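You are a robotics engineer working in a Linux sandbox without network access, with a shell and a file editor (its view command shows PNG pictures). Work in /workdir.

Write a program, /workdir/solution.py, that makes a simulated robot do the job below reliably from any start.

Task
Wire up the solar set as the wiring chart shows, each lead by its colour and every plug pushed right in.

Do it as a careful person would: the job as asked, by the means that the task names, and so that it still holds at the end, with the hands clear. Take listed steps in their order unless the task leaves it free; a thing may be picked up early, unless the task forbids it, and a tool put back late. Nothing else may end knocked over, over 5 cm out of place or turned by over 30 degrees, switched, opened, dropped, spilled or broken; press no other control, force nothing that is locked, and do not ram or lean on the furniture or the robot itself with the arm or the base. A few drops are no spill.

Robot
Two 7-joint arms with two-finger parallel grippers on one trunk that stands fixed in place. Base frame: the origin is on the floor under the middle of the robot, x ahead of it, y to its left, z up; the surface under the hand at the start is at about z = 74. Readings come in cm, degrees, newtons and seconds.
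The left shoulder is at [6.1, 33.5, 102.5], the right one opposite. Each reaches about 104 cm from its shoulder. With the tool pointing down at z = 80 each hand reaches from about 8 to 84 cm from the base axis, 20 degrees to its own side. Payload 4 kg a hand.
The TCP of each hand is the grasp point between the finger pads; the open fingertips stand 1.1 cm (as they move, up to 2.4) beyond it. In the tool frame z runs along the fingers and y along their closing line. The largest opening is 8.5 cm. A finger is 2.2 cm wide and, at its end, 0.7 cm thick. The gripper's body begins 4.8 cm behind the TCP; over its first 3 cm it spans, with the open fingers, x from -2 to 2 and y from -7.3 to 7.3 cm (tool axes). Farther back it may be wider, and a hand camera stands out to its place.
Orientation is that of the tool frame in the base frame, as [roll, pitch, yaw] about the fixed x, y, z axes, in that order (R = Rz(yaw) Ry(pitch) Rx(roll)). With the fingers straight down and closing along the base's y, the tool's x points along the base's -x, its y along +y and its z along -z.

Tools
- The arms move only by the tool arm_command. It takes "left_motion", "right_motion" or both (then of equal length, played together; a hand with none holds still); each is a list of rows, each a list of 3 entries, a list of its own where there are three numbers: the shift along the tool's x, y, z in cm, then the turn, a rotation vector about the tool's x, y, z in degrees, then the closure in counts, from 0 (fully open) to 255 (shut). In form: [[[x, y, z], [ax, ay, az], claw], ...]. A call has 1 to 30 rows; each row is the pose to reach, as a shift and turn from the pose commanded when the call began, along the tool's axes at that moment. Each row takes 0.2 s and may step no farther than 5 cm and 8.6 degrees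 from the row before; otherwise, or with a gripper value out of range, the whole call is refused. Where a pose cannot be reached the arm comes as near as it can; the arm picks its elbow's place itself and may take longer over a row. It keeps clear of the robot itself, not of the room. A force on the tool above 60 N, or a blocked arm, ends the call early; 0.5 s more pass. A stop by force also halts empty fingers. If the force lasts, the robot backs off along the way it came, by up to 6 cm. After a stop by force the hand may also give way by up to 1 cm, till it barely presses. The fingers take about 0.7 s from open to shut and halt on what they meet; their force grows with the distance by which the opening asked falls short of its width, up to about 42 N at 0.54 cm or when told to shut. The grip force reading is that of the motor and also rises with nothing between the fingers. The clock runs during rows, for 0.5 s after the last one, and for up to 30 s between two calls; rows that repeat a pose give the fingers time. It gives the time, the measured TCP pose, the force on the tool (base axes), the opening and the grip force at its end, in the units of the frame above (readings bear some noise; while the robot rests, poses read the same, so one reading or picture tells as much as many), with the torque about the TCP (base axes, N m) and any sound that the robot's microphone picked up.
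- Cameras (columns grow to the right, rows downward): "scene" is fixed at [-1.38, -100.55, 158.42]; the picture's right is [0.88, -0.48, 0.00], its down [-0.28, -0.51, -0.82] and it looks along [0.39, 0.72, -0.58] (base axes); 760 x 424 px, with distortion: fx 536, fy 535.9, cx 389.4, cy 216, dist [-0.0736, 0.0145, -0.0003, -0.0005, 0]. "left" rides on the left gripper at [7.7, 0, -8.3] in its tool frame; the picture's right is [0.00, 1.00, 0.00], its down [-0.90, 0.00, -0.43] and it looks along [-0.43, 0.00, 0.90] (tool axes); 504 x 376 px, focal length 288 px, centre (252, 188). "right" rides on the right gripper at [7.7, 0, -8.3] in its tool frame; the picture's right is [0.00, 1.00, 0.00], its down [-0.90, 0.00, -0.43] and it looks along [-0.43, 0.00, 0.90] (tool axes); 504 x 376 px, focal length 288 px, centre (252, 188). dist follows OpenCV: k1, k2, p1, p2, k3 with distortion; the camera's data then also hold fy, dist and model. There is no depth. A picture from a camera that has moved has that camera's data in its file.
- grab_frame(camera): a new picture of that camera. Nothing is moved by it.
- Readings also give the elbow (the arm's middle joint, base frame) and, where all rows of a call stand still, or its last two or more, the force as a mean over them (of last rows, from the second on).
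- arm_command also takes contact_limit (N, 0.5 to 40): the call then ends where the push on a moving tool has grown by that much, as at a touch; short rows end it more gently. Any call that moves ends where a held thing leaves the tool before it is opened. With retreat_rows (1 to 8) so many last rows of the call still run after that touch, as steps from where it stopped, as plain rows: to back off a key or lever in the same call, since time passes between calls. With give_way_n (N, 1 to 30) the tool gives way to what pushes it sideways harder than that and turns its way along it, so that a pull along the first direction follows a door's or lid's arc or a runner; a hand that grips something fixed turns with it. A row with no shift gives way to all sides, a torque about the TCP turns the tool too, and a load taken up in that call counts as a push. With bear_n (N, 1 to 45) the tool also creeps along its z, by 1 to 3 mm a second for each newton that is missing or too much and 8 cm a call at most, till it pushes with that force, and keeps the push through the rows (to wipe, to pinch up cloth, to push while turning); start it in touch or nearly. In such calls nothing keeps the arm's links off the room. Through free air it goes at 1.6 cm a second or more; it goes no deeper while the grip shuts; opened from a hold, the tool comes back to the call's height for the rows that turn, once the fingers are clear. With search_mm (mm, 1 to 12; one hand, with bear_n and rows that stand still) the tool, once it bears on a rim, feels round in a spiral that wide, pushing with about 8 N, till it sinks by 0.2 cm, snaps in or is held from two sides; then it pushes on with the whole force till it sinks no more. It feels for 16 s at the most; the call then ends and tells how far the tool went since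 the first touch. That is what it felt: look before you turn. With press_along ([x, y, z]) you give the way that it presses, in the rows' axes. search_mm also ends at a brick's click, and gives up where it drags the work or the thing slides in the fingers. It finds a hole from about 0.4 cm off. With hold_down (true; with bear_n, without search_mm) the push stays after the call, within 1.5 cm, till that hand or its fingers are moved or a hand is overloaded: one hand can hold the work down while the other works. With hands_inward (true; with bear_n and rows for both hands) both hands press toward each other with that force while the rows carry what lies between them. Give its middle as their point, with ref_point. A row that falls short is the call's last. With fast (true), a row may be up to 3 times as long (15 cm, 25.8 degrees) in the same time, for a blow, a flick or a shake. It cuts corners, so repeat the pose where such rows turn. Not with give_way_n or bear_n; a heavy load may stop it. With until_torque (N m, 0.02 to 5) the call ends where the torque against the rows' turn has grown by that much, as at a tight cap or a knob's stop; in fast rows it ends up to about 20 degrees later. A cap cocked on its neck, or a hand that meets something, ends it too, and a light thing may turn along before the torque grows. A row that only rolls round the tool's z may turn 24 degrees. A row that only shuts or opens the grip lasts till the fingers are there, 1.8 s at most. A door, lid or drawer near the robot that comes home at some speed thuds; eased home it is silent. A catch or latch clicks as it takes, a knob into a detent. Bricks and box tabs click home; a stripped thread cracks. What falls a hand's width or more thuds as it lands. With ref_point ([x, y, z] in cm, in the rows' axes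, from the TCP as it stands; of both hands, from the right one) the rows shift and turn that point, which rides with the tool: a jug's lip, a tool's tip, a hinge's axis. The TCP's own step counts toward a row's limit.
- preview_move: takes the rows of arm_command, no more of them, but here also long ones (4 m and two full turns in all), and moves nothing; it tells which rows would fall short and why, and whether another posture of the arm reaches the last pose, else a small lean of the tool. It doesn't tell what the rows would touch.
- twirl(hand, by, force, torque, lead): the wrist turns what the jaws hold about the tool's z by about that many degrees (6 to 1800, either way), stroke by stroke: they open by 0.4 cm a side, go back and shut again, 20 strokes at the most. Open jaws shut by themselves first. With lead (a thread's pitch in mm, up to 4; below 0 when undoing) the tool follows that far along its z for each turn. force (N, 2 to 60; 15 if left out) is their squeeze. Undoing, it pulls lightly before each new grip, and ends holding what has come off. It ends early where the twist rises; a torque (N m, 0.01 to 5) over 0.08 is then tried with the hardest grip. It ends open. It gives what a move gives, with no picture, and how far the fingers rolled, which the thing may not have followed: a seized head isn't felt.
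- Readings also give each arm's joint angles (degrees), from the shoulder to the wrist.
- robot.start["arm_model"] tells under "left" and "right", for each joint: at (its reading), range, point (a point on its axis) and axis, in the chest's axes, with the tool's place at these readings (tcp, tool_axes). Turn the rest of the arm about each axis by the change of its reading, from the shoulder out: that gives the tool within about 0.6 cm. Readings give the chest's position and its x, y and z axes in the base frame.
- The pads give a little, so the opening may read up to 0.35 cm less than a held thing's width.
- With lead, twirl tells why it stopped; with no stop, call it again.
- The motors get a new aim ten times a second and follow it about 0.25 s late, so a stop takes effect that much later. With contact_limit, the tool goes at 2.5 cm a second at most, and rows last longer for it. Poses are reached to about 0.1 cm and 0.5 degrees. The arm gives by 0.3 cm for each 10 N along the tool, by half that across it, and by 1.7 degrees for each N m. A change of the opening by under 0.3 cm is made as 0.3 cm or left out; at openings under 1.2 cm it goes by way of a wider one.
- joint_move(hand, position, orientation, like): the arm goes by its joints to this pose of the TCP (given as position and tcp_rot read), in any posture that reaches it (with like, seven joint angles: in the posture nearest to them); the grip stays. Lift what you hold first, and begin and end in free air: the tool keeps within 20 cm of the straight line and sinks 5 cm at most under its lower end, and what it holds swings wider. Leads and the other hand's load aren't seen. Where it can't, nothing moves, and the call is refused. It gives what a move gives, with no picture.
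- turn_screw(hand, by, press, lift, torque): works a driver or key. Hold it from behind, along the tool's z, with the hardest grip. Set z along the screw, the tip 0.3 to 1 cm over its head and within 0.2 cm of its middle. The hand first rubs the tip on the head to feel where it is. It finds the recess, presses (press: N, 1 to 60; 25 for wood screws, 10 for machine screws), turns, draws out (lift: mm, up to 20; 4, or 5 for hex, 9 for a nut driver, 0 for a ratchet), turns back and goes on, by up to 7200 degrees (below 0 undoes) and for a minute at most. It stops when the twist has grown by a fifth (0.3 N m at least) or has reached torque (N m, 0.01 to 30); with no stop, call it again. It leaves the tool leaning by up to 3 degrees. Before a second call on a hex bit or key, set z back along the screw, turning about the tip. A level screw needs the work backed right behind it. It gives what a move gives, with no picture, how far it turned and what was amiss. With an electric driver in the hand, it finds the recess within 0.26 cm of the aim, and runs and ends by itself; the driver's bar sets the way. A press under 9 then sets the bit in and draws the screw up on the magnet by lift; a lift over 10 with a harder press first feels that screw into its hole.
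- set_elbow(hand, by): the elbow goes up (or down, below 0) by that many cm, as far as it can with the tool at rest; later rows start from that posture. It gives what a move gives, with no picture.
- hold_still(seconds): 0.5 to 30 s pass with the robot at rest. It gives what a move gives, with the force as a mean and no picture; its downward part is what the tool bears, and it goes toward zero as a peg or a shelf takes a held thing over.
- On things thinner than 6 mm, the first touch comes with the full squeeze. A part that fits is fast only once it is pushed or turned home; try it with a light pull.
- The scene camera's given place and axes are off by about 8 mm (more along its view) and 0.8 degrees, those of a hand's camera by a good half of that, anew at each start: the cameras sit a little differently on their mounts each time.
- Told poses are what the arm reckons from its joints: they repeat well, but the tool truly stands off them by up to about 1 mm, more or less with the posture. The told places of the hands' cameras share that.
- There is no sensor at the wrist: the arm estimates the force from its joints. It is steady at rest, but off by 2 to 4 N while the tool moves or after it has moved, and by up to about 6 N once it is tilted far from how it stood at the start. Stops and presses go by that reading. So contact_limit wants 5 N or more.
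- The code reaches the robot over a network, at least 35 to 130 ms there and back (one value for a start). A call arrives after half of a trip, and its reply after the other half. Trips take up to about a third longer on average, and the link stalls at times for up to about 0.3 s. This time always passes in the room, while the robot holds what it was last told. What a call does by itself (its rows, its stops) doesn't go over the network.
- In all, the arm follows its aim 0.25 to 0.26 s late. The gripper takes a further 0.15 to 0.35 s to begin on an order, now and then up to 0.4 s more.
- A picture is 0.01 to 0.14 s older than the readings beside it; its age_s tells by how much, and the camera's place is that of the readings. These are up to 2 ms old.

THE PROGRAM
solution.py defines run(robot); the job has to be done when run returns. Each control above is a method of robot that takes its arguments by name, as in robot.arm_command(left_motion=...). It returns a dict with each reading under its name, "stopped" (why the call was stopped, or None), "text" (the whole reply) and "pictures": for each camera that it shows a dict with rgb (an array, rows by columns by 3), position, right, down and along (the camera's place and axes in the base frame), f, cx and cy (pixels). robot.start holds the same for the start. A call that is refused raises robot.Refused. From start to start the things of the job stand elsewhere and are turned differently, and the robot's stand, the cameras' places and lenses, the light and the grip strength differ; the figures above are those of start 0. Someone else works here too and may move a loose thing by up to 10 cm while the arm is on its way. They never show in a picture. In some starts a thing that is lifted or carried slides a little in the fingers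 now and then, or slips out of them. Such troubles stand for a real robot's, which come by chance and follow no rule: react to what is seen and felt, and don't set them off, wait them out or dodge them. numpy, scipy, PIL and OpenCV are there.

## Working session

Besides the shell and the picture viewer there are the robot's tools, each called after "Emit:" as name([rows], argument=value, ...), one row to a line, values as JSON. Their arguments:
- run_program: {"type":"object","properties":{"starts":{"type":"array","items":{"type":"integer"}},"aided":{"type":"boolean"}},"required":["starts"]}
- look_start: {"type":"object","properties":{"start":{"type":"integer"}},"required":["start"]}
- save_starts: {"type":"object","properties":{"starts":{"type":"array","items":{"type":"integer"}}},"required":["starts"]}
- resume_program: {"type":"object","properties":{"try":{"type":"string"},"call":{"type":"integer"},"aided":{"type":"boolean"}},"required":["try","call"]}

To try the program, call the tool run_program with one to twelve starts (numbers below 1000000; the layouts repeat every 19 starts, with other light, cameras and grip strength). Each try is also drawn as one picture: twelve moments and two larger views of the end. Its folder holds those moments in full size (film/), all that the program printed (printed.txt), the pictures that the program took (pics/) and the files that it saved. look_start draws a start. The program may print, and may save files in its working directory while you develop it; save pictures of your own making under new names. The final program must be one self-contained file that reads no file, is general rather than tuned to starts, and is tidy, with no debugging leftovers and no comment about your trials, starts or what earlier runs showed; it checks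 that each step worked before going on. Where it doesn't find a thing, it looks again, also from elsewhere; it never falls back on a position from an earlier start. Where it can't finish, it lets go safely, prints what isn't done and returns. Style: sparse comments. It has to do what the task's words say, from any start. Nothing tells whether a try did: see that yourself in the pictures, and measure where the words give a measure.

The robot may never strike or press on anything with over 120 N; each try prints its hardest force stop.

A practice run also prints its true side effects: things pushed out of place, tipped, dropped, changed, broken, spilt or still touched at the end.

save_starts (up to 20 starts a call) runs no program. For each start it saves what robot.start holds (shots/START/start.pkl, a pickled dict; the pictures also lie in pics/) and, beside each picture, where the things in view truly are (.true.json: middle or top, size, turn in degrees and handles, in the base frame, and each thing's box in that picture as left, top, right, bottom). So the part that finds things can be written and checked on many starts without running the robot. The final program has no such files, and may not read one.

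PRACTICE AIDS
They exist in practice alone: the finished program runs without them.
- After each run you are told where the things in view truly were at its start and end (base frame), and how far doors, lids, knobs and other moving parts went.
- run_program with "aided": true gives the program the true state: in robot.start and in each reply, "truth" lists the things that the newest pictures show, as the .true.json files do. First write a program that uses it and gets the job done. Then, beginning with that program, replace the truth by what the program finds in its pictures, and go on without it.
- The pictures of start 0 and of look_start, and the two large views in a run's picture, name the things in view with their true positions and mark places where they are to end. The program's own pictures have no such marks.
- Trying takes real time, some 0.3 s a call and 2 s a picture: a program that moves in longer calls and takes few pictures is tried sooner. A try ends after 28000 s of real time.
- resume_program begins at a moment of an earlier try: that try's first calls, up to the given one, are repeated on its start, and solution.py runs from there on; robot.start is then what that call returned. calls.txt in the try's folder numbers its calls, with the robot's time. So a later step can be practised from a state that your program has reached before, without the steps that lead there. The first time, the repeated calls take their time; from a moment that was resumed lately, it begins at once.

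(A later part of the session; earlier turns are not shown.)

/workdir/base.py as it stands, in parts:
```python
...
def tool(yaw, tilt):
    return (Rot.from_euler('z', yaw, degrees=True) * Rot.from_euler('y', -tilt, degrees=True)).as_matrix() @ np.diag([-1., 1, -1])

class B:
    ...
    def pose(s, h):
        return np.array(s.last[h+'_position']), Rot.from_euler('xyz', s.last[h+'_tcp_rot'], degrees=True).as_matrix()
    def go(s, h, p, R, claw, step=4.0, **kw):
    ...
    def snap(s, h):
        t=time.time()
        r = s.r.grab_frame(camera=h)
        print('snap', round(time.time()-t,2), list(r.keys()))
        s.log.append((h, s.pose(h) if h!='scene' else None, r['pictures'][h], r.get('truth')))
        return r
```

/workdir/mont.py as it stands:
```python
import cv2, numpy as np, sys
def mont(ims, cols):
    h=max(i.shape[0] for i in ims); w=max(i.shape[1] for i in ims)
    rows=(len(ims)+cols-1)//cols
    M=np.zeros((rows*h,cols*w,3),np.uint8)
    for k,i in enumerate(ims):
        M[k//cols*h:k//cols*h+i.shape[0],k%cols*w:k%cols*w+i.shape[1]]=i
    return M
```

View /workdir/view/a.png

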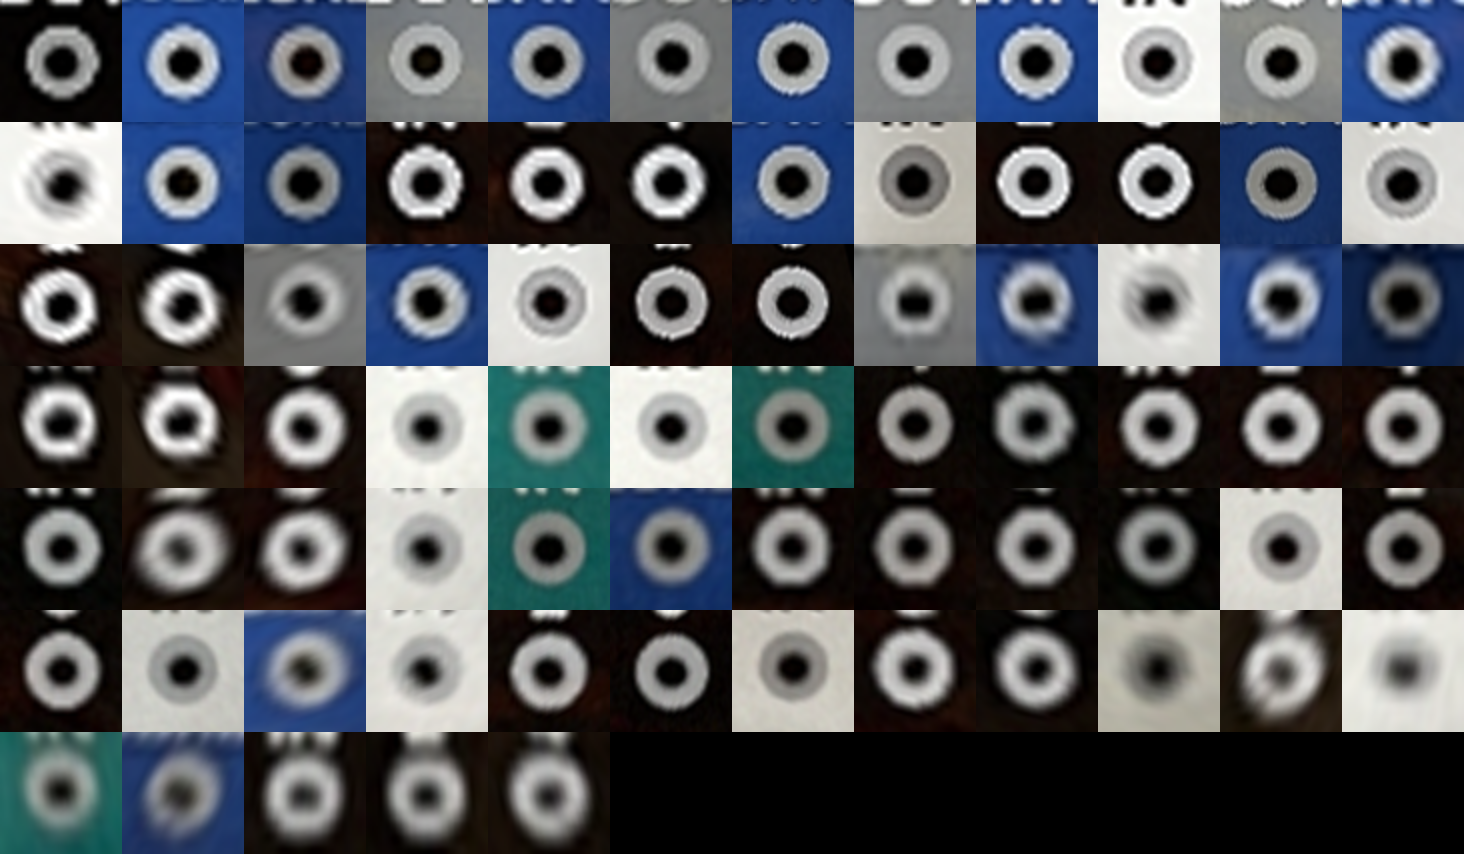

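```bash
cd /workdir; cat > geo.py <<'E'
import pickle, numpy as np, cv2
from scipy.spatial.transform import Rotation as Rot
from mont import mont
cal,S=pickle.load(open('cal0.pkl','rb'))
def C(p): return np.array([p['right'],p['down'],p['along']]).T
def proj(pic,X,cal):
    q=(X-pic['position'])@C(pic)
    q=(q-cal[:3])@Rot.from_rotvec(cal[3:6],degrees=True).as_matrix()
    return q[...,:2]/q[...,2:]*pic['f']*(1+cal[6]/100)+[251.5,187.5]
def ortho(pic,c,O,U,V,ua,va,res,grid=1):
    a,b=np.meshgrid(np.arange(ua[0],ua[1],res),np.arange(va[0],va[1],res))
    P=np.array(O)+a[...,None]*np.array(U)+b[...,None]*np.array(V); uv=proj(pic,P,c).astype(np.float32)
    im=cv2.remap(pic['rgb'],uv[...,0],uv[...,1],cv2.INTER_CUBIC)[:,:,::-1].copy()
    for u in np.arange(np.ceil(ua[0]/grid)*grid,ua[1],grid):
        x=int(round((u-ua[0])/res)); im[::4,x:x+1]=(255,0,255); cv2.putText(im,'%g'%u,(x+2,12),0,.4,(0,255,255),1)
    for v in np.arange(np.ceil(va[0]/grid)*grid,va[1],grid):
        y=int(round((v-va[0])/res)); im[y:y+1,::4]=(255,0,255); cv2.putText(im,'%g'%v,(2,y-2),0,.4,(0,255,255),1)
    return im
def cam(pic,c):
    return pic['position']+C(pic)@c[:3], C(pic)@Rot.from_rotvec(c[3:6],degrees=True).as_matrix()
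def tri(obs):
    A=np.zeros((3,3));b=np.zeros(3)
    for l,u,v in obs:
        o,R=cam(l[2],cal[l[0]]); d=R@[(503-u-251.5)/287,(375-v-187.5)/287,1]; d/=np.linalg.norm(d); M=np.eye(3)-np.outer(d,d); A+=M; b+=M@o
    return np.linalg.solve(A,b).round(1)
if __name__=='__main__':
    L2=pickle.load(open('runs/002_start0/log.pkl','rb'))
    L3=pickle.load(open('runs/003_start0/log.pkl','rb'))
    a=ortho(L2[6][2],cal['left'],[0,0,74.6],[0,1,0],[1,0,0],(23,32),(44,52),0.015)
    b=ortho(L2[4][2],cal['left'],[0,0,74.6],[0,1,0],[1,0,0],(14,23),(51,60),0.015)
    P=[l for l in L3 if l[0]!='other']; O=[l for l in L3 if l[0]=='other']
    p,R=O[0][1]; c=ortho(P[22][2],cal['right'],p,R[:,0],R[:,2],(-9,13),(-24,4),0.045,2)
    p,R=O[3][1]; d=ortho(P[25][2],cal['right'],p,R[:,1],R[:,2],(-8,8),(-14,4),0.03,1)
    cv2.imwrite('view/a.png',mont([a,b,c,d],2))
    print('bulb top',tri([(P[6],741-504,463-376),(P[4],326,463-376),(P[16],653-504,899-752)]))
    print('fan centre',tri([(P[14],289,871-752),(P[16],911-504,904-752),(P[11],1135-1008,531-376),(P[20],1681-1512,894-752)]))
    print('lantern tip',tri([(P[11],1206-1008,522-376),(P[12],1731-1512,461-376),(P[20],1759-1512,878-752)]))
    print('panel ll',tri([(P[0],139,211),(P[1],611-504,169),(P[2],1182-1008,140)]),'lr',tri([(P[0],247,211),(P[1],750-504,169),(P[2],1258-1008,157),(P[9],1211-1008,945-752)]),'ur',tri([(P[0],248,95),(P[1],750-504,34),(P[2],1306-1008,37),(P[9],1208-1008,806-752)]))
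    print('battery top l',tri([(P[0],255,197),(P[1],761-504,154),(P[2],1262-1008,149)]))
    print('board corner',tri([(P[0],128,282),(P[1],599-504,263),(P[2],1172-1008,200),(P[9],1122-1008,984-752)]))
    print('chart lower left',tri([(P[0],322,162),(P[1],868-504,132),(P[9],1303-1008,846-752)]))
E
python3 geo.py
```

```text
bulb top [65.5 -3.9 89.8]
fan centre [ 65.1 -31.5  89.4]
lantern tip [ 66.4 -39.2  90.2]
panel ll [62.6 37.  83.4] lr [62.4 25.3 83.6] ur [71.9 25.3 95. ]
battery top l [62.2 24.4 84.9]
board corner [61.4 38.9 75. ]
chart lower left [77.2 12.6 85.1]
```

View /workdir/view/a.png

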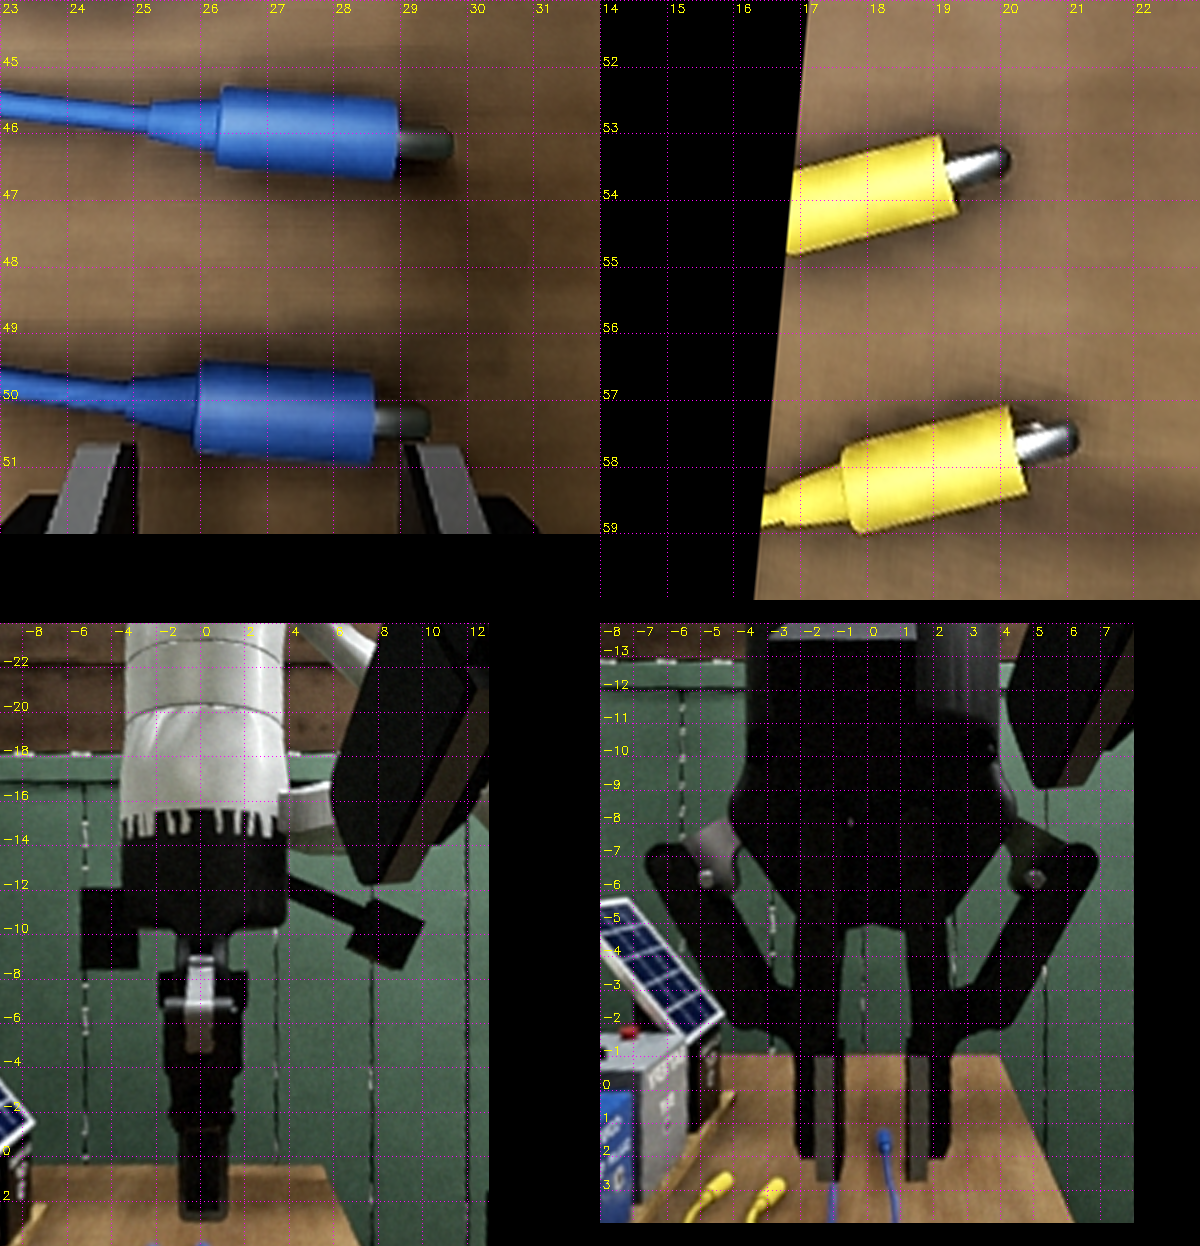

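```bash
cd /workdir; cat base.py > solution.py; cat >> solution.py <<'E'
def claw(w): return int(round(255*(1-w/8.6)))
def run(robot):
    b = B(robot)
    b.go('right', [52, -14, 88], tool(60, 50), 0)
    R=tool(103,15); c=np.array([53.95,17.9,74.6]); ax=np.array([np.cos(np.radians(103)),np.sin(np.radians(103)),0])
    G=np.array([0,0,2.15])
    p=c-0.2*ax-R@G
    b.go('left', [45,30,82], R, 185)
    b.go('left', [45,32,77.5], R, 185)
    r=b.go('left', [45,32,76], R, 185, step=0.15, contact_limit=6); print(r['text'][:400])
    r=robot.hold_still(seconds=0.5); b.last=r; print(r['left_position'], r['left_contact_force'])
    b.go('left', [45,32,82], R, 175)
    b.go('left', p+[0,0,5], R, 175); b.snap('left')
    b.go('left', p, R, 175, step=1); b.go('left', p, R, 175); b.snap('left')
    b.last=robot.arm_command(left_motion=[[[0,0,0],[0,0,0],255]]); print(b.last['text'][:300]); b.snap('left'); b.snap('right')
    b.go('left', p+[0,0,8], R, 255, step=2); b.snap('left'); b.snap('right')
    R=tool(0,15); S=np.array([61.87,10.91,79.03])
    q=S-[1.5,0,0]-R@G
    b.go('left', q-[6,0,-2], R, 255, step=2); b.snap('left'); b.snap('right')
    b.go('left', q-[1.5,0,0], R, 255, step=1); b.go('left', q-[1.5,0,0], R, 255);  b.snap('left'); b.snap('right')
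    for k in range(10):
        b.last=robot.arm_command(left_motion=[[list(map(float,R.T@[0.2,0,0])),[0,0,0],255]]+[[list(map(float,R.T@[0.2,0,0])),[0,0,0],255]]*2)
        r=b.last; print(k, np.round(np.array(r['left_position'])-q,2), r['left_tcp_rot'], r['left_contact_force'], r['left_wrist_torque'], r['stopped'], [l for l in r['text'].split('\n') if 'sound' in l or 'click' in l])
        if k in (3,6,9): b.snap('right')
    b.snap('left')
    b.last=robot.arm_command(left_motion=[[[0,0,0],[0,0,0],190]]); print(b.last['text'][:300])
    p,R=b.pose('left')
    b.go('left', p+[-1,0,5], R, 190); b.snap('left'); b.snap('right')
    b.go('left', [50,15,95], tool(0,0), 0); print(b.snap('left')['truth']); b.snap('right')
    pickle.dump(b.log, open('log.pkl','wb'))
E
```

```text
(no output)
```

Emit:
run_program(starts=[0], aided=true)

```text
start 0: the program ran to its end; ended at 42 s after 45 calls; force stops 0; side effects: none; picture: runs/004_start0/film.png
truly, at the start (base frame, cm): yellow lead middle [55.1, 7.5, 74.3]; yellow plug middle [53.9, 17.8, 74.6], turned 19.0 degrees; yellow plug middle [58.0, 18.8, 74.6], turned -170.0 degrees; red lead middle [53.1, -15.4, 74.5]; red plug middle [45.4, -4.7, 74.6], turned 27.0 degrees; red plug middle [49.4, -3.3, 74.6], turned 14.0 degrees; black lead middle [57.6, -46.8, 74.5]; black plug middle [54.7, -33.7, 74.6], turned -170.0 degrees; black plug middle [59.2, -34.6, 74.6], turned -172.0 degrees; white lead middle [43.1, -8.6, 74.2]; white plug middle [36.7, 2.4, 74.6], turned -164.0 degrees; white plug middle [40.5, 4.2, 74.6], turned 35.0 degrees; blue lead middle [47.0, 14.5, 74.3]; blue plug middle [46.0, 27.5, 74.6], turned 168.0 degrees; blue plug middle [50.1, 27.1, 74.6], turned 98.0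 degrees; orange lead middle [54.3, -13.3, 74.3]
truly, at the end (base frame, cm): yellow lead middle [55.6, 7.4, 75.0]; yellow plug middle [60.1, 10.8, 79.0], turned -116.0 degrees; yellow plug middle [58.0, 18.8, 74.6], turned -169.0 degrees; red lead middle [53.1, -15.4, 74.5]; red plug middle [45.4, -4.7, 74.6], turned 27.0 degrees; red plug middle [49.4, -3.3, 74.6], turned 14.0 degrees; black lead middle [57.6, -46.8, 74.5]; black plug middle [54.7, -33.7, 74.6], turned -170.0 degrees; black plug middle [59.2, -34.6, 74.6], turned -172.0 degrees; white lead middle [43.1, -8.6, 74.2]; white plug middle [40.5, 4.2, 74.6], turned 35.0 degrees; blue lead middle [47.0, 14.5, 74.3]; blue plug middle [46.0, 27.5, 74.6], turned 168.0 degrees; blue plug middle [50.1, 27.1, 74.6], turned 85.0 degrees; orange lead middle [54.3, -13.3, 74.3]; orange plug middle [54.7, -0.5, 74.6], turned 6.0 degrees
.3 [] [50.01, 14.96, 94.99] [-179.8, 0.1, -179.6] None [0.5, 1.5, -1.7] 8.51
snap 0.57 ['stopped', 'text', 'taken', 'truth', 'pictures']
[{'name': 'yellow lead', 'centre': [55.6, 7.4, 75.0], 'corners': [[61.0, 3.0, 74.2], [58.5, 16.8, 74.6], [49.2, 9.1, 75.0], [51.5, 3.0, 74.2]], 'top_z': 79.1}, {'name': 'yellow plug', 'centre': [60.1, 10.8, 79.0], 'size': [1.2, 1.2, 4.6], 'yaw': -116.0, 'tilt': 89, 'foot_top_z': [78.4, 79.7]}, {'name': 'yellow plug', 'centre': [58.0, 18.8, 74.6], 'size': [1.2, 1.2, 4.6], 'yaw': -169.0, 'tilt': 90, 'foot_top_z': [74.0, 75.2]}, {'name': 'red lead', 'centre': [53.1, -15.4, 74.5], 'corners': [[58.4, -22.9, 74.3], [50.4, -5.1, 74.7], [46.2, -6.5, 74.6], [55.9, -24.2, 74.2]], 'top_z': 74.7}, {'name': 'red plug', 'centre': [45.4, -4.7, 74.6], 'size': [1.2, 1.2, 4.6], 'yaw': 27.0, 'tilt': 90, 'foot_top_z': [74.0, 75.2]}, {'name': 'red plug', 'centre': [49.4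, -3.3, 74.6], 'size': [1.2, 1.2, 4.6], 'yaw': 14.0, 'tilt': 88, 'foot_top_z': [73.9, 75.4]}, {'name': 'black lead', 'centre': [57.6, -46.8, 74.5], 'corners': [[58.5, -55.9, 74.2], [59.5, -36.7, 74.6], [55.1, -35.7, 74.6], [55.5, -56.1, 74.5]], 'top_z': 74.9}, {'name': 'black plug', 'centre': [54.7, -33.7, 74.6], 'size': [1.2, 1.2, 4.6], 'yaw': -170.0, 'tilt': 90, 'foot_top_z': [73.9, 75.3]}, {'name': 'black plug', 'centre': [59.2, -34.6, 74.6], 'size': [1.2, 1.2, 4.6], 'yaw': -172.0, 'tilt': 90, 'foot_top_z': [73.9, 75.3]}, {'name': 'white lead', 'centre': [43.1, -8.6, 74.2], 'corners': [[47.4, -17.0, 74.2], [41.4, 2.4, 74.6], [37.6, 0.6, 74.6], [44.4, -17.8, 74.2]], 'top_z': 74.6}, {'name': 'white plug', 'centre': [36.7, 2.4, 74.6], 'size': [1.2, 1.2, 4.6], 'yaw': -164.0, 'tilt': 90, 'foot_top_z': [74.0, 75.2]}, {'name': 'white plug', 'centre': [40.5, 4.2, 74.6], 'size': [1.2, 1.2, 4.6], 'yaw': 35.0, 'tilt': 90, 'foot_top_z': [74.0, 75.2]}, {'name': 'blue lead', 'centre': [47.0, 14.5, 74.3], 'corners': [[50.0, 25.0, 74.6], [45.8, 25.4, 74.6], [44.4, 5.8, 74.2], [48.0, 5.6, 74.2]], 'top_z': 74.6}, {'name': 'blue plug', 'centre': [46.0, 27.5, 74.6], 'size': [1.2, 1.2, 4.6], 'yaw': 168.0, 'tilt': 90, 'foot_top_z': [74.0, 75.2]}, {'name': 'blue plug', 'centre': [50.1, 27.1, 74.6], 'size': [1.2, 1.2, 4.6], 'yaw': 85.0, 'tilt': 90, 'foot_top_z': [74.0, 75.2]}, {'name': 'orange lead', 'centre': [54.3, -13.3, 74.3], 'corners': [[58.0, -2.9, 74.6], [54.3, -2.6, 74.6], [51.7, -22.1, 74.5], [54.0, -22.6, 74.7]], 'top_z': 74.7}]
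snap 0.5 ['stopped', 'text', 'taken', 'truth', 'pictures']
```

```bash
cd /workdir; grep -v '^snap\|^\[{\|joint\|elbow\|^right' runs/004_start0/printed.txt | cut -c1-200;  python3 -c "
from mont import *
import pickle
L=pickle.load(open('runs/004_start0/log.pkl','rb'))
ims=[l[2]['rgb'][::-1,::-1,::-1] for l in L]
print(len(ims))
cv2.imwrite('view/a.png',mont([ims[i] for i in [1,2,4,5,6,7,8,9,12,13,14,15]],4))
"
```

```text
go right [ 52. -14.  88.] 10 wall 2.2 t 2.9 [] [51.98, -13.97, 88.04] [-180.0, 49.8, -120.1] None [-1.8, -0.6, 0.3] 8.51
go left [45. 30. 82.] 13 wall 2.33 t 6.0 [] [45.0, 30.05, 82.01] [179.9, 15.1, -77.0] None [1.0, 2.2, 0.6] 2.31
go left [45.  32.  77.5] 2 wall 1.22 t 7.1 [] [44.97, 31.99, 77.48] [-179.9, 15.0, -77.0] None [0.4, 1.2, -0.3] 2.31
go left [45. 32. 76.] 10 wall 1.84 t 9.7 [] [45.01, 31.93, 76.59] [-179.9, 15.0, -77.1] stopped in row 10 (left hand): the force on the tool changed by as much as was asked; the commanded pose now lie
t: 9.7
left_position: [45.01, 31.93, 76.59]
left_tcp_rot: [-179.9, 15.0, -77.1]
left_contact_force: [1.5, 2.2, -0.3]
left_wrist_torque: [-0.32, 0.38, -0.03]
left_opening: 2.31
left_finger_force: 0.0
[45.0, 31.93, 76.59] [1.3, 2.3, -0.6]
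go left [45. 32. 82.] 2 wall 1.17 t 12.2 [] [45.04, 32.04, 82.01] [179.6, 14.8, -76.8] None [0.4, 1.1, -1.0] 2.64
go left [54.12016669 17.1629271  81.67674053] 5 wall 1.56 t 13.8 [] [54.05, 17.13, 81.57] [179.9, 15.3, -77.1] None [1.3, 0.7, 0.1] 2.64
go left [54.12016669 17.1629271  76.67674053] 5 wall 1.18 t 15.4 [] [54.17, 17.16, 76.82] [-179.7, 14.8, -77.0] None [1.6, 0.5, 0.2] 2.64
go left [54.12016669 17.1629271  76.67674053] 1 wall 0.56 t 16.2 [] [54.13, 17.18, 76.65] [179.9, 15.2, -77.1] None [0.0, 0.7, 0.0] 2.64
t: 17.6
left_position: [54.13, 17.18, 76.66]
left_tcp_rot: [179.9, 15.2, -77.1]
left_contact_force: [-0.2, 0.8, 0.2]
left_mean force: [-0.21, 0.8, 0.09]
left_wrist_torque: [-0.29, 0.04, 0.11]
left_opening: 1.19
left_finger_force: 41.9
lef
go left [54.12016669 17.1629271  84.67674053] 5 wall 4.64 t 19.5 [] [54.09, 17.14, 84.61] [-179.9, 15.0, -77.1] None [1.1, 1.0, -2.5] 1.19
go left [53.81353905 10.91       83.10674053] 13 wall 10.13 t 22.8 [] [53.79, 10.91, 83.13] [-179.9, 15.1, -179.7] None [1.8, 2.7, -1.1] 1.19
go left [58.31353905 10.91       81.10674053] 5 wall 5.4 t 24.5 [] [58.38, 10.92, 81.11] [-179.9, 15.0, 179.9] None [0.5, 1.8, 0.3] 1.19
go left [58.31353905 10.91       81.10674053] 1 wall 1.22 t 25.3 [] [58.34, 10.93, 81.13] [-180.0, 15.0, 179.9] None [0.6, 1.9, 0.0] 1.19
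0 [-1.35  0.07  0.01] [-180.0, 15.0, 179.9] [0.4, 1.4, -1.6] [-0.31, -0.02, -0.1] None []
1 [-1.11  0.03  0.01] [-180.0, 15.0, 179.9] [0.4, 1.1, -2.3] [-0.29, -0.07, -0.03] None []
2 [-0.95  0.    0.03] [-180.0, 15.0, 179.9] [-0.6, 1.5, -2.0] [-0.4, -0.17, 0.0] None []
3 [-0.83 -0.02  0.03] [-180.0, 14.9, 179.8] [-2.6, 1.0, -1.0] [-0.33, 0.02, 0.02] None []
4 [-0.73 -0.02  0.  ] [180.0, 14.8, 179.8] [-3.8, 1.9, -0.5] [-0.34, 0.13, 0.02] None []
5 [-0.65 -0.03 -0.03] [-180.0, 14.7, 179.8] [-6.4, 1.7, -0.1] [-0.3, 0.02, 0.02] None []
6 [-0.57 -0.02 -0.02] [179.9, 14.5, 179.7] [-8.1, 1.9, 0.0] [-0.36, 0.12, 0.03] None []
7 [-0.52 -0.02 -0.02] [179.9, 14.3, 179.7] [-10.8, 2.8, 1.0] [-0.37, 0.11, 0.04] None []
8 [-0.45 -0.02 -0.01] [179.8, 14.1, 179.7] [-13.3, 3.5, 1.1] [-0.41, 0.2, 0.01] None []
9 [-0.4  -0.02 -0.01] [179.8, 14.0, 179.7] [-14.9, 3.7, 2.3] [-0.42, 0.35, 0.01] None []
t: 39.2
left_position: [59.41, 10.9, 81.09]
left_tcp_rot: [179.8, 13.9, 179.7]
left_contact_force: [1.0, 2.2, -1.6]
left_mean force: [0.74, 2.1, -1.66]
left_wrist_torque: [-0.49, 0.12, -0.03]
left_opening: 2.15
left_finger_force: 0.0
lef
go left [58.41 10.9  86.09] 2 wall 1.26 t 40.3 [] [59.19, 10.93, 86.15] [179.8, 15.1, 179.7] None [1.1, 0.9, -1.0] 2.15
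go left [50. 15. 95.] 4 wall 1.28 t 42.3 [] [50.01, 14.96, 94.99] [-179.8, 0.1, -179.6] None [0.5, 1.5, -1.7] 8.51
18
```

View /workdir/view/a.png

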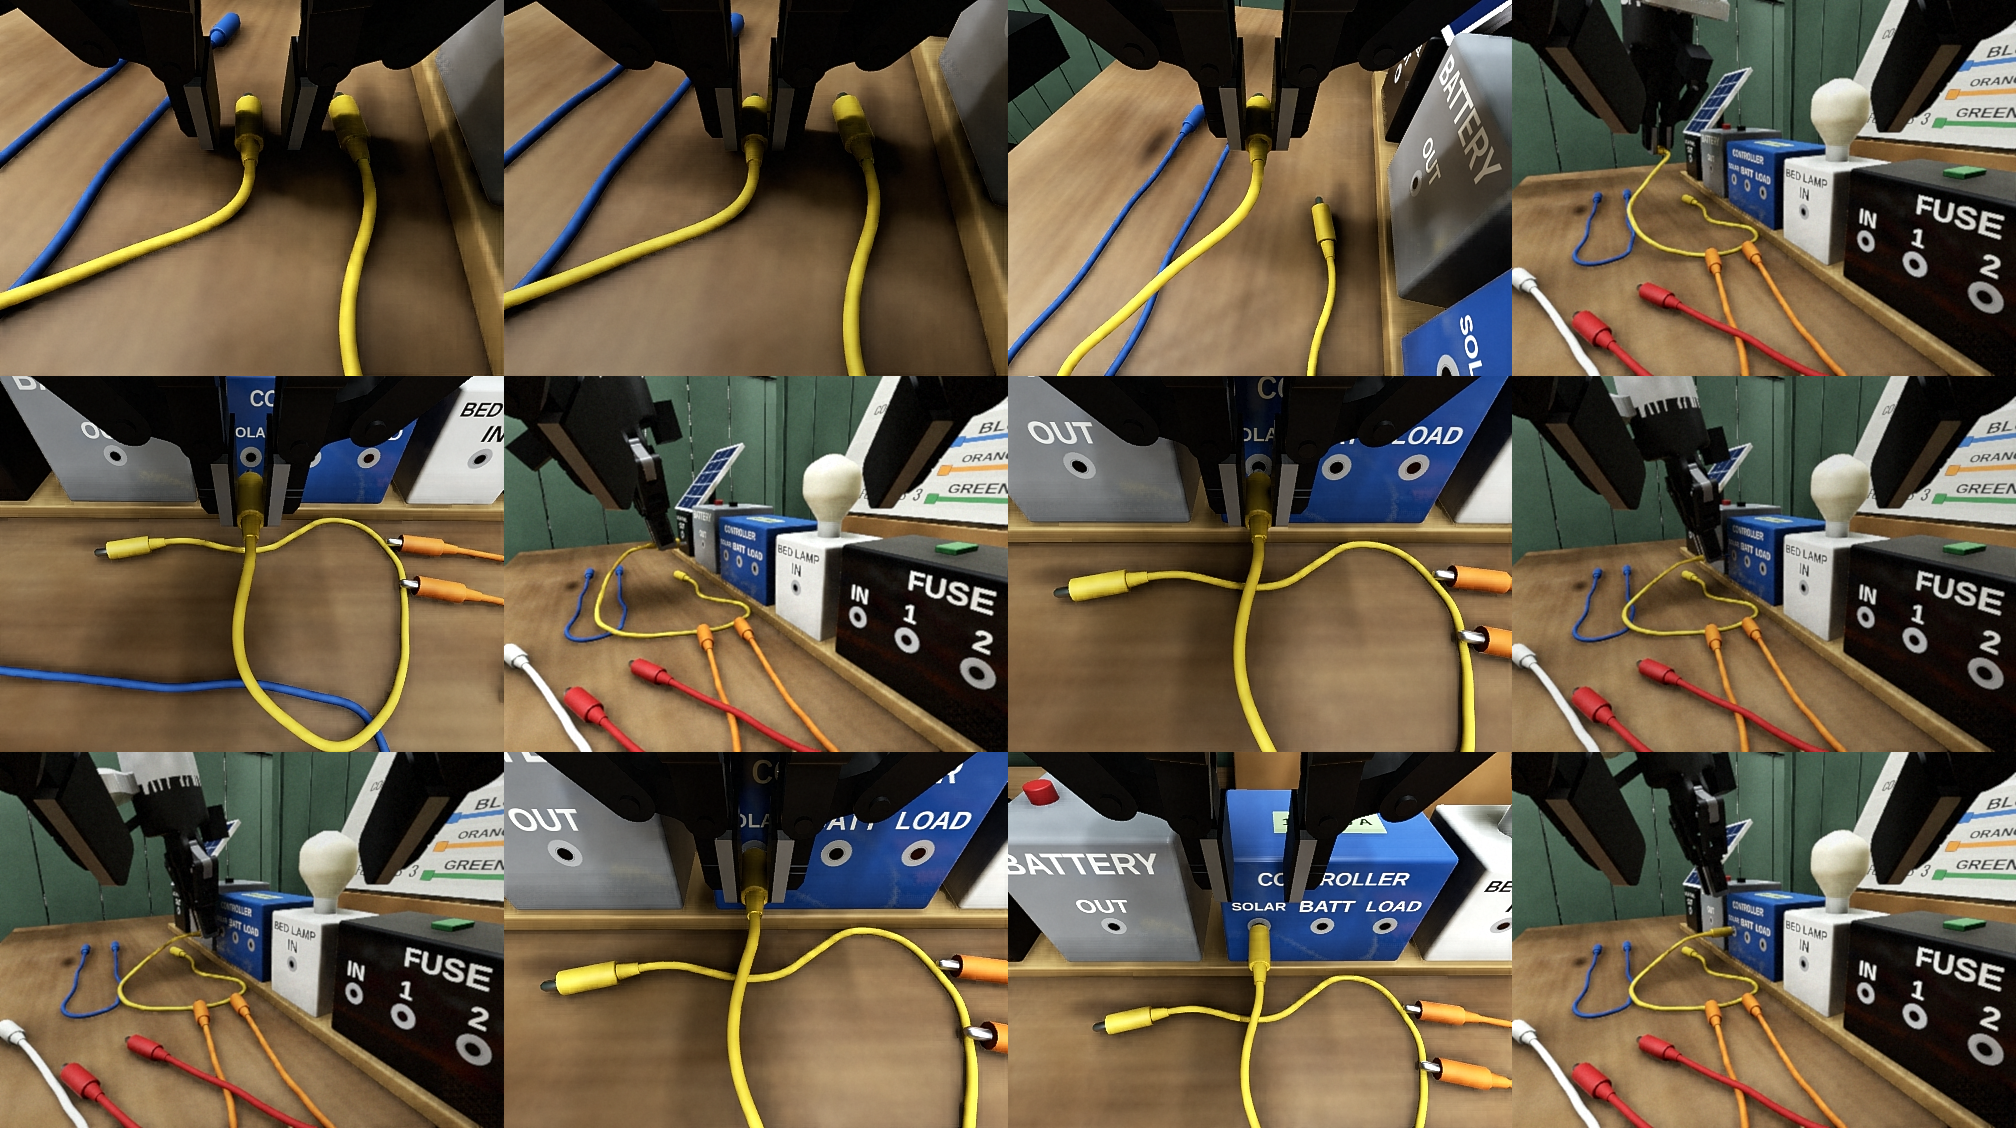

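```bash
cd /workdir; sed -n 14,26p runs/004_start0/calls.txt; cat base.py > solution.py; cat >> solution.py <<'E'
def brief(r,q):
    keep=[l for l in r['text'].split('\n') if not l.startswith(('right','chest','left_','t:','left joints'))]
    print('  t',r['t'],np.round(np.array(r['left_position'])-q,2), r['left_tcp_rot'], r['left_contact_force'], r['left_wrist_torque'],r['left_opening'], keep)
def run(robot):
    b = B(robot)
    G=np.array([0,0,2.15])
    R=tool(0,15); S=np.array([61.87,10.91,79.03])
    q=S-[1.5,0,0]-R@G
    F=lambda v: list(map(float,R.T@np.array(v,float)))
    def cmd(rows,**kw):
        t=time.time(); b.last=robot.arm_command(left_motion=rows,**kw); print(kw, round(time.time()-t,1)); brief(b.last,q)
    Z=[0,0,0]
    for k in range(6):
        cmd([[F([0.25,0,0]),Z,255],[F([0.5,0,0]),Z,255],[F([0.5,0,0]),Z,255]])
    cmd([[F([0.0,0,0]),Z,255]]*8)
    for k in range(2):
        cmd([[F([0.25,0,0]),Z,255],[F([0.5,0,0]),Z,255],[F([0.5,0,0]),Z,255]])
    b.snap('right'); b.snap('left')
    for k in range(8):
        cmd([[F([-0.25,0,0]),Z,255],[F([-0.5,0,0]),Z,255],[F([-0.5,0,0]),Z,255]])
    for off in ([0,0,0],[0,0.2,0],[0,0,0.2],[0,0,-0.35]):
        b.go('left', q-[2.5,0,0], R, 255, step=.5); b.go('left', q-[1.3,0,0]+off, R, 255); b.go('left', q-[1.3,0,0]+off, R, 255); b.snap('left')
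        print('OFF',off)
        if off[2]<0:
            cmd([[Z,Z,255]]*5, bear_n=35, press_along=F([1,0,0]), search_mm=5)
        else:
            cmd([[Z,Z,255]]*10, bear_n=35, press_along=F([1,0,0]))
        cmd([[Z,Z,255]]*3)
        b.snap('left'); print([t for t in b.snap('right')['truth'] if t['name']=='yellow plug'])
    pickle.dump(b.log, open('log.pkl','wb'))
E
```

```text
14 17.7 s grab_frame
15 19.5 s arm_command
16 19.6 s grab_frame
17 19.6 s grab_frame
18 22.8 s arm_command
19 22.9 s grab_frame
20 23.0 s grab_frame
21 24.5 s arm_command
22 25.3 s arm_command
23 25.4 s grab_frame
24 25.4 s grab_frame
25 26.8 s arm_command
26 27.9 s arm_command
```

Emit:
resume_program(try="004_start0", call=22, aided=true)

```text
start 0: the program ran to its end; ended at 91 s after 51 calls; force stops 0; side effects: none; picture: runs/005_start0/film.png
truly, at the start (base frame, cm): yellow lead middle [55.1, 7.5, 74.3]; yellow plug middle [53.9, 17.8, 74.6], turned 19.0 degrees; yellow plug middle [58.0, 18.8, 74.6], turned -170.0 degrees; red lead middle [53.1, -15.4, 74.5]; red plug middle [45.4, -4.7, 74.6], turned 27.0 degrees; red plug middle [49.4, -3.3, 74.6], turned 14.0 degrees; black lead middle [57.6, -46.8, 74.5]; black plug middle [54.7, -33.7, 74.6], turned -170.0 degrees; black plug middle [59.2, -34.6, 74.6], turned -172.0 degrees; white lead middle [43.1, -8.6, 74.2]; white plug middle [36.7, 2.4, 74.6], turned -164.0 degrees; white plug middle [40.5, 4.2, 74.6], turned 35.0 degrees; blue lead middle [47.0, 14.5, 74.3]; blue plug middle [46.0, 27.5, 74.6], turned 168.0 degrees; blue plug middle [50.1, 27.1, 74.6], turned 98.0 degrees; orange lead middle [54.3, -13.3, 74.3]
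truly, at the end (base frame, cm): yellow lead middle [55.4, 7.0, 74.3]; yellow plug middle [59.7, 12.7, 74.6], turned -178.0 degrees; yellow plug middle [58.0, 18.9, 74.6], turned -173.0 degrees; red lead middle [53.1, -15.4, 74.5]; red plug middle [45.4, -4.7, 74.6], turned 27.0 degrees; red plug middle [49.4, -3.3, 74.6], turned 14.0 degrees; black lead middle [57.6, -46.8, 74.5]; black plug middle [54.7, -33.7, 74.6], turned -170.0 degrees; black plug middle [59.2, -34.6, 74.6], turned -172.0 degrees; white lead middle [43.1, -8.6, 74.2]; white plug middle [40.5, 4.2, 74.6], turned 35.0 degrees; blue lead middle [46.8, 14.5, 74.3]; blue plug middle [46.0, 27.5, 74.6], turned 171.0 degrees; blue plug middle [50.1, 27.1, 74.6], turned 165.0 degrees; orange lead middle [54.3, -13.3, 74.3]; orange plug middle [54.7, -0.5, 74.6], turned 7.0 degrees
.0, 18.8, 74.6], 'size': [1.2, 1.2, 4.6], 'yaw': -173.0, 'tilt': 90, 'foot_top_z': [74.0, 75.2]}]
go left [57.31353905 10.91       81.10674053] 7 wall 5.41 t 62.2 [] [59.33, 10.96, 80.69] [-179.2, 17.1, -179.9] None [0.4, 1.2, -1.1] 0.0
go left [58.51353905 10.91       81.30674053] 1 wall 1.37 t 62.9 [] [58.45, 10.95, 81.33] [-179.6, 15.1, 180.0] None [1.4, 2.4, -0.4] 0.0
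go left [58.51353905 10.91       81.30674053] 1 wall 0.71 t 63.7 [] [58.55, 10.91, 81.36] [179.6, 14.9, 179.8] None [1.0, 1.8, -0.2] 0.0
snap 0.41 ['stopped', 'text', 'taken', 'truth', 'pictures']
OFF [0, 0, 0.2]
{'bear_n': 35, 'press_along': [-0.9659258262890682, 0.0, 0.25881904510252074]} 2.7
  t 66.3 [ 0.51 -0.08  0.28] [179.2, 12.7, 179.9] [-34.8, 6.7, 12.3] [-0.21, 0.82, 0.1] 0.0 []
{} 1.6
  t 67.7 [ 0.51 -0.08  0.28] [179.2, 12.7, 179.9] [-34.8, 6.6, 12.5] [-0.18, 0.84, 0.11] 0.0 []
snap 0.42 ['stopped', 'text', 'taken', 'truth', 'pictures']
snap 0.38 ['stopped', 'text', 'taken', 'truth', 'pictures']
[{'name': 'yellow plug', 'centre': [59.7, 12.7, 74.6], 'size': [1.2, 1.2, 4.6], 'yaw': -178.0, 'tilt': 88, 'foot_top_z': [73.9, 75.3]}, {'name': 'yellow plug', 'centre': [58.0, 18.9, 74.6], 'size': [1.2, 1.2, 4.6], 'yaw': -173.0, 'tilt': 90, 'foot_top_z': [74.0, 75.2]}]
go left [57.31353905 10.91       81.10674053] 7 wall 1.88 t 69.8 [] [59.28, 10.9, 80.94] [-179.3, 17.3, -179.9] None [2.3, 1.7, -0.9] 0.0
go left [58.51353905 10.91       80.75674053] 1 wall 0.78 t 70.7 [] [58.59, 10.95, 80.8] [179.9, 14.9, -179.7] None [3.3, 0.5, -0.5] 0.0
go left [58.51353905 10.91       80.75674053] 1 wall 0.72 t 71.4 [] [58.43, 10.94, 80.78] [179.9, 14.9, 179.8] None [1.7, 1.1, -0.9] 0.0
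snap 0.7 ['stopped', 'text', 'taken', 'truth', 'pictures']
OFF [0, 0, -0.35]
{'bear_n': 35, 'press_along': [-0.9659258262890682, 0.0, 0.25881904510252074], 'search_mm': 5} 17.7
  t 89.7 [ 0.47  0.1  -0.25] [179.8, 13.9, 179.7] [-7.8, 0.6, -3.8] [-0.22, 0.33, -0.07] 0.0 ['the left tool went since the first touch: [0.02, 0.17, 0.12]']
{} 1.3
  t 90.8 [ 0.47  0.1  -0.25] [179.8, 13.9, 179.7] [-7.8, 0.6, -3.8] [-0.2, 0.33, -0.07] 0.0 []
snap 0.39 ['stopped', 'text', 'taken', 'truth', 'pictures']
snap 0.35 ['stopped', 'text', 'taken', 'truth', 'pictures']
[{'name': 'yellow plug', 'centre': [59.7, 12.7, 74.6], 'size': [1.2, 1.2, 4.6], 'yaw': -178.0, 'tilt': 88, 'foot_top_z': [73.9, 75.3]}, {'name': 'yellow plug', 'centre': [58.0, 18.9, 74.6], 'size': [1.2, 1.2, 4.6], 'yaw': -173.0, 'tilt': 90, 'foot_top_z': [74.0, 75.2]}]
```

```bash
cd /workdir; grep -v '^snap\|^{} ' runs/005_start0/printed.txt | cut -c1-330 | head -42
```

```text
  t 26.5 [-1.02  0.04  0.01] [-180.0, 15.0, 179.9] [0.5, 1.7, -1.0] [-0.36, 0.08, -0.02] 1.19 []
  t 27.6 [-0.72 -0.02  0.01] [-180.0, 14.7, 179.8] [-3.5, 1.5, -1.6] [-0.39, 0.17, -0.07] 1.19 []
  t 28.8 [-0.55 -0.03 -0.03] [179.9, 14.4, 179.7] [-9.1, 2.2, -0.5] [-0.27, 0.24, 0.0] 1.19 []
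  t 30.0 [-0.39 -0.04 -0.06] [179.8, 14.1, 179.7] [-14.6, 2.5, 2.6] [-0.25, 0.35, 0.0] 1.19 []
  t 31.1 [ 0.04 -0.02 -0.09] [179.7, 13.8, 179.7] [-17.3, 5.2, 2.8] [-0.48, 0.22, 0.04] 1.19 ['heard: snap']
  t 32.3 [ 0.08 -0.02 -0.08] [179.6, 13.4, 179.6] [-23.8, 5.8, 5.3] [-0.46, 0.4, 0.08] 1.19 []
  t 34.5 [ 0.17 -0.03 -0.05] [179.6, 13.4, 179.6] [-22.9, 5.6, 4.9] [-0.46, 0.39, 0.07] 1.19 []
  t 35.6 [ 0.36 -0.03 -0.02] [179.6, 13.1, 179.6] [-27.0, 6.1, 6.8] [-0.57, 0.63, 0.15] 1.19 []
  t 36.8 [ 0.48 -0.03 -0.03] [179.3, 12.8, 179.7] [-34.5, 7.7, 11.0] [-0.48, 0.68, 0.25] 1.19 []
  t 38.1 [ 0.47 -0.03 -0.04] [179.5, 13.1, 179.7] [-26.3, 6.3, 8.4] [-0.49, 0.67, 0.13] 1.19 []
  t 39.2 [ 0.45 -0.02 -0.05] [179.7, 13.6, 179.8] [-18.0, 5.7, 5.4] [-0.56, 0.54, 0.09] 1.19 []
  t 40.5 [ 0.43 -0.01 -0.06] [179.8, 14.1, 179.8] [-9.5, 3.9, 1.5] [-0.62, 0.41, 0.02] 1.19 []
  t 41.6 [ 0.42 -0.02 -0.06] [180.0, 14.7, 179.8] [-2.1, 2.4, -1.3] [-0.65, 0.24, -0.04] 1.19 []
  t 42.8 [ 0.39 -0.02 -0.06] [-179.8, 15.4, 179.9] [9.2, 0.8, -5.8] [-0.68, 0.07, -0.08] 1.19 []
  t 44.0 [ 0.33 -0.02  0.05] [-179.6, 16.0, -179.9] [17.2, -0.8, -6.8] [-0.58, 0.17, -0.16] 1.19 []
  t 45.1 [0.17 0.01 0.2 ] [-179.5, 16.6, -179.9] [21.9, -1.1, -7.0] [-0.6, -0.09, -0.19] 1.19 []
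  t 46.3 [-0.21  0.02  0.37] [-179.5, 16.8, -179.8] [21.8, 0.4, -4.6] [-0.53, -0.1, -0.16] 1.19 []
go left [57.31353905 10.91       81.10674053] 5 wall 5.9 t 47.9 [] [55.99, 10.85, 80.82] [179.5, 13.4, 179.9] None [2.3, 1.5, -1.1] 1.19
go left [58.51353905 10.91       81.10674053] 1 wall 2.83 t 48.6 [] [58.56, 10.95, 81.03] [-180.0, 14.4, -179.9] None [0.9, 1.4, 0.0] 1.19
go left [58.51353905 10.91       81.10674053] 1 wall 2.51 t 49.4 [] [58.5, 10.87, 81.2] [179.9, 15.5, 179.6] None [1.4, 1.3, -0.6] 1.19
OFF [0, 0, 0]
{'bear_n': 35, 'press_along': [-0.9659258262890682, 0.0, 0.25881904510252074]} 7.8
  t 52.0 [ 0.14  0.   -0.68] [179.5, 12.7, 179.6] [-27.2, 3.4, -2.2] [-0.25, 0.67, -0.1] 1.16 []
  t 53.2 [ 0.14  0.   -0.68] [179.5, 12.7, 179.6] [-27.1, 3.3, -2.4] [-0.27, 0.68, -0.08] 1.16 []
[{'name': 'yellow plug', 'centre': [59.8, 10.8, 77.8], 'size': [1.2, 1.2, 4.6], 'yaw': -1.0, 'tilt': 113, 'foot_top_z': [76.4, 79.2]}, {'name': 'yellow plug', 'centre': [58.0, 18.8, 74.6], 'size': [1.2, 1.2, 4.6], 'yaw': -172.0, 'tilt': 90, 'foot_top_z': [74.0, 75.2]}]
go left [57.31353905 10.91       81.10674053] 6 wall 3.18 t 54.8 [] [59.61, 10.92, 81.74] [-179.4, 17.3, -179.8] stopped in row 6 (left hand): the held thing left the tool; the commanded pose is now the measured one [1.9, 2.5, -1.3] 0.0
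go left [58.51353905 11.11       81.10674053] 1 wall 0.72 t 55.5 [] [58.53, 11.11, 81.14] [179.8, 15.0, -180.0] None [2.1, 2.4, 1.2] 0.0
go left [58.51353905 11.11       81.10674053] 1 wall 0.7 t 56.3 [] [58.53, 11.1, 81.0] [179.8, 15.0, -180.0] None [2.3, 1.8, 0.3] 0.0
OFF [0, 0.2, 0]
{'bear_n': 35, 'press_along': [-0.9659258262890682, 0.0, 0.25881904510252074]} 4.5
  t 58.9 [0.5  0.15 0.19] [179.4, 12.8, 179.7] [-36.0, 8.8, 15.1] [-0.38, 0.89, 0.15] 0.0 []
  t 60.0 [0.5  0.15 0.19] [179.3, 12.8, 179.8] [-36.0, 8.8, 15.2] [-0.37, 0.9, 0.16] 0.0 []
[{'name': 'yellow plug', 'centre': [60.3, 10.6, 77.7], 'size': [1.2, 1.2, 4.6], 'yaw': 18.0, 'tilt': 130, 'foot_top_z': [75.7, 79.6]}, {'name': 'yellow plug', 'centre': [58.0, 18.8, 74.6], 'size': [1.2, 1.2, 4.6], 'yaw': -173.0, 'tilt': 90, 'foot_top_z': [74.0, 75.2]}]
go left [57.31353905 10.91       81.10674053] 7 wall 5.41 t 62.2 [] [59.33, 10.96, 80.69] [-179.2, 17.1, -179.9] None [0.4, 1.2, -1.1] 0.0
go left [58.51353905 10.91       81.30674053] 1 wall 1.37 t 62.9 [] [58.45, 10.95, 81.33] [-179.6, 15.1, 180.0] None [1.4, 2.4, -0.4] 0.0
go left [58.51353905 10.91       81.30674053] 1 wall 0.71 t 63.7 [] [58.55, 10.91, 81.36] [179.6, 14.9, 179.8] None [1.0, 1.8, -0.2] 0.0
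OFF [0, 0, 0.2]
{'bear_n': 35, 'press_along': [-0.9659258262890682, 0.0, 0.25881904510252074]} 2.7
  t 66.3 [ 0.51 -0.08  0.28] [179.2, 12.7, 179.9] [-34.8, 6.7, 12.3] [-0.21, 0.82, 0.1] 0.0 []
  t 67.7 [ 0.51 -0.08  0.28] [179.2, 12.7, 179.9] [-34.8, 6.6, 12.5] [-0.18, 0.84, 0.11] 0.0 []
[{'name': 'yellow plug', 'centre': [59.7, 12.7, 74.6], 'size': [1.2, 1.2, 4.6], 'yaw': -178.0, 'tilt': 88, 'foot_top_z': [73.9, 75.3]}, {'name': 'yellow plug', 'centre': [58.0, 18.9, 74.6], 'size': [1.2, 1.2, 4.6], 'yaw': -173.0, 'tilt': 90, 'foot_top_z': [74.0, 75.2]}]
go left [57.31353905 10.91       81.10674053] 7 wall 1.88 t 69.8 [] [59.28, 10.9, 80.94] [-179.3, 17.3, -179.9] None [2.3, 1.7, -0.9] 0.0
```

```bash
cd /workdir; grep 'commanded pose now' runs/004_start0/printed.txt | cut -c100-400; cat base.py > solution.py; cat >> solution.py <<'E'
def brief(r,q):
    keep=[l for l in r['text'].split('\n') if not l.startswith(('right','chest','left_','t:','left joints'))]
    print('  t',r['t'],np.round(np.array(r['left_position'])-q,2), r['left_tcp_rot'], r['left_contact_force'], r['left_opening'], keep, [k for k in r if not k.startswith(('left','right','chest'))] if keep else '')
def run(robot):
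    b = B(robot)
    G=np.array([0,0,2.15])
    R=tool(0,15); S=np.array([61.87,10.91,79.03])
    q=S-[1.5,0,0]-R@G
    F=lambda v: list(map(float,R.T@np.array(v,float)))
    cur=[np.array([-1.5,0.02,0.02])]
    Z=[0,0,0]
    def to(v,n=3,claw=255,show=True,**kw):
        d=np.array(v,float)-cur[0]; cur[0]=np.array(v,float)
        b.last=robot.arm_command(left_motion=[[F(d*(k+1)/n),Z,claw] for k in range(n)]+[[F(d),Z,claw]],**kw)
        if show: brief(b.last,q)
    def tr(): print([(t['centre'],t['tilt']) for t in b.snap('right')['truth'] if t['name']=='yellow plug'][0])
    for dy,dz in [(0,0),(0.1,0),(0.2,0),(0.3,0),(-0.2,0),(0,0.1),(0,0.2),(0,0.3),(0,-0.1),(0,-0.2),(0,-0.3)]:
        to([-1.5,dy,dz],2,show=False); print('off',dy,dz)
        to([-0.1,dy,dz],5)
        to([-1.5,dy,dz],3,show=False)
    tr()
    to([-1.5,0,0],2); to([0.3,0,0],5); to([-0.5,0,0],2); tr()
    to([-0.5,0,0],1,195); tr()
    to([-3.0,0,-0.25],3,195)
    to([-3.0,0,-0.25],3,255); b.snap('left'); tr()
    for x in [-2.5,-2,-1.5,-1,-.5,0,0.5]:
        to([x,0,-0.25],2)
    b.snap('left'); tr()
    to([-2.5,0,-0.25],4); to([-2.5,0,-0.25],1,195); to([-3,0,4],3,195); b.snap('left'); tr()
    pickle.dump(b.log, open('log.pkl','wb'))
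E
```

```text
row 10 (left hand): the force on the tool changed by as much as was asked; the commanded pose now lies on the row's line, as far along as the tool got [1.5, 2.2, -0.3] 2.31
```

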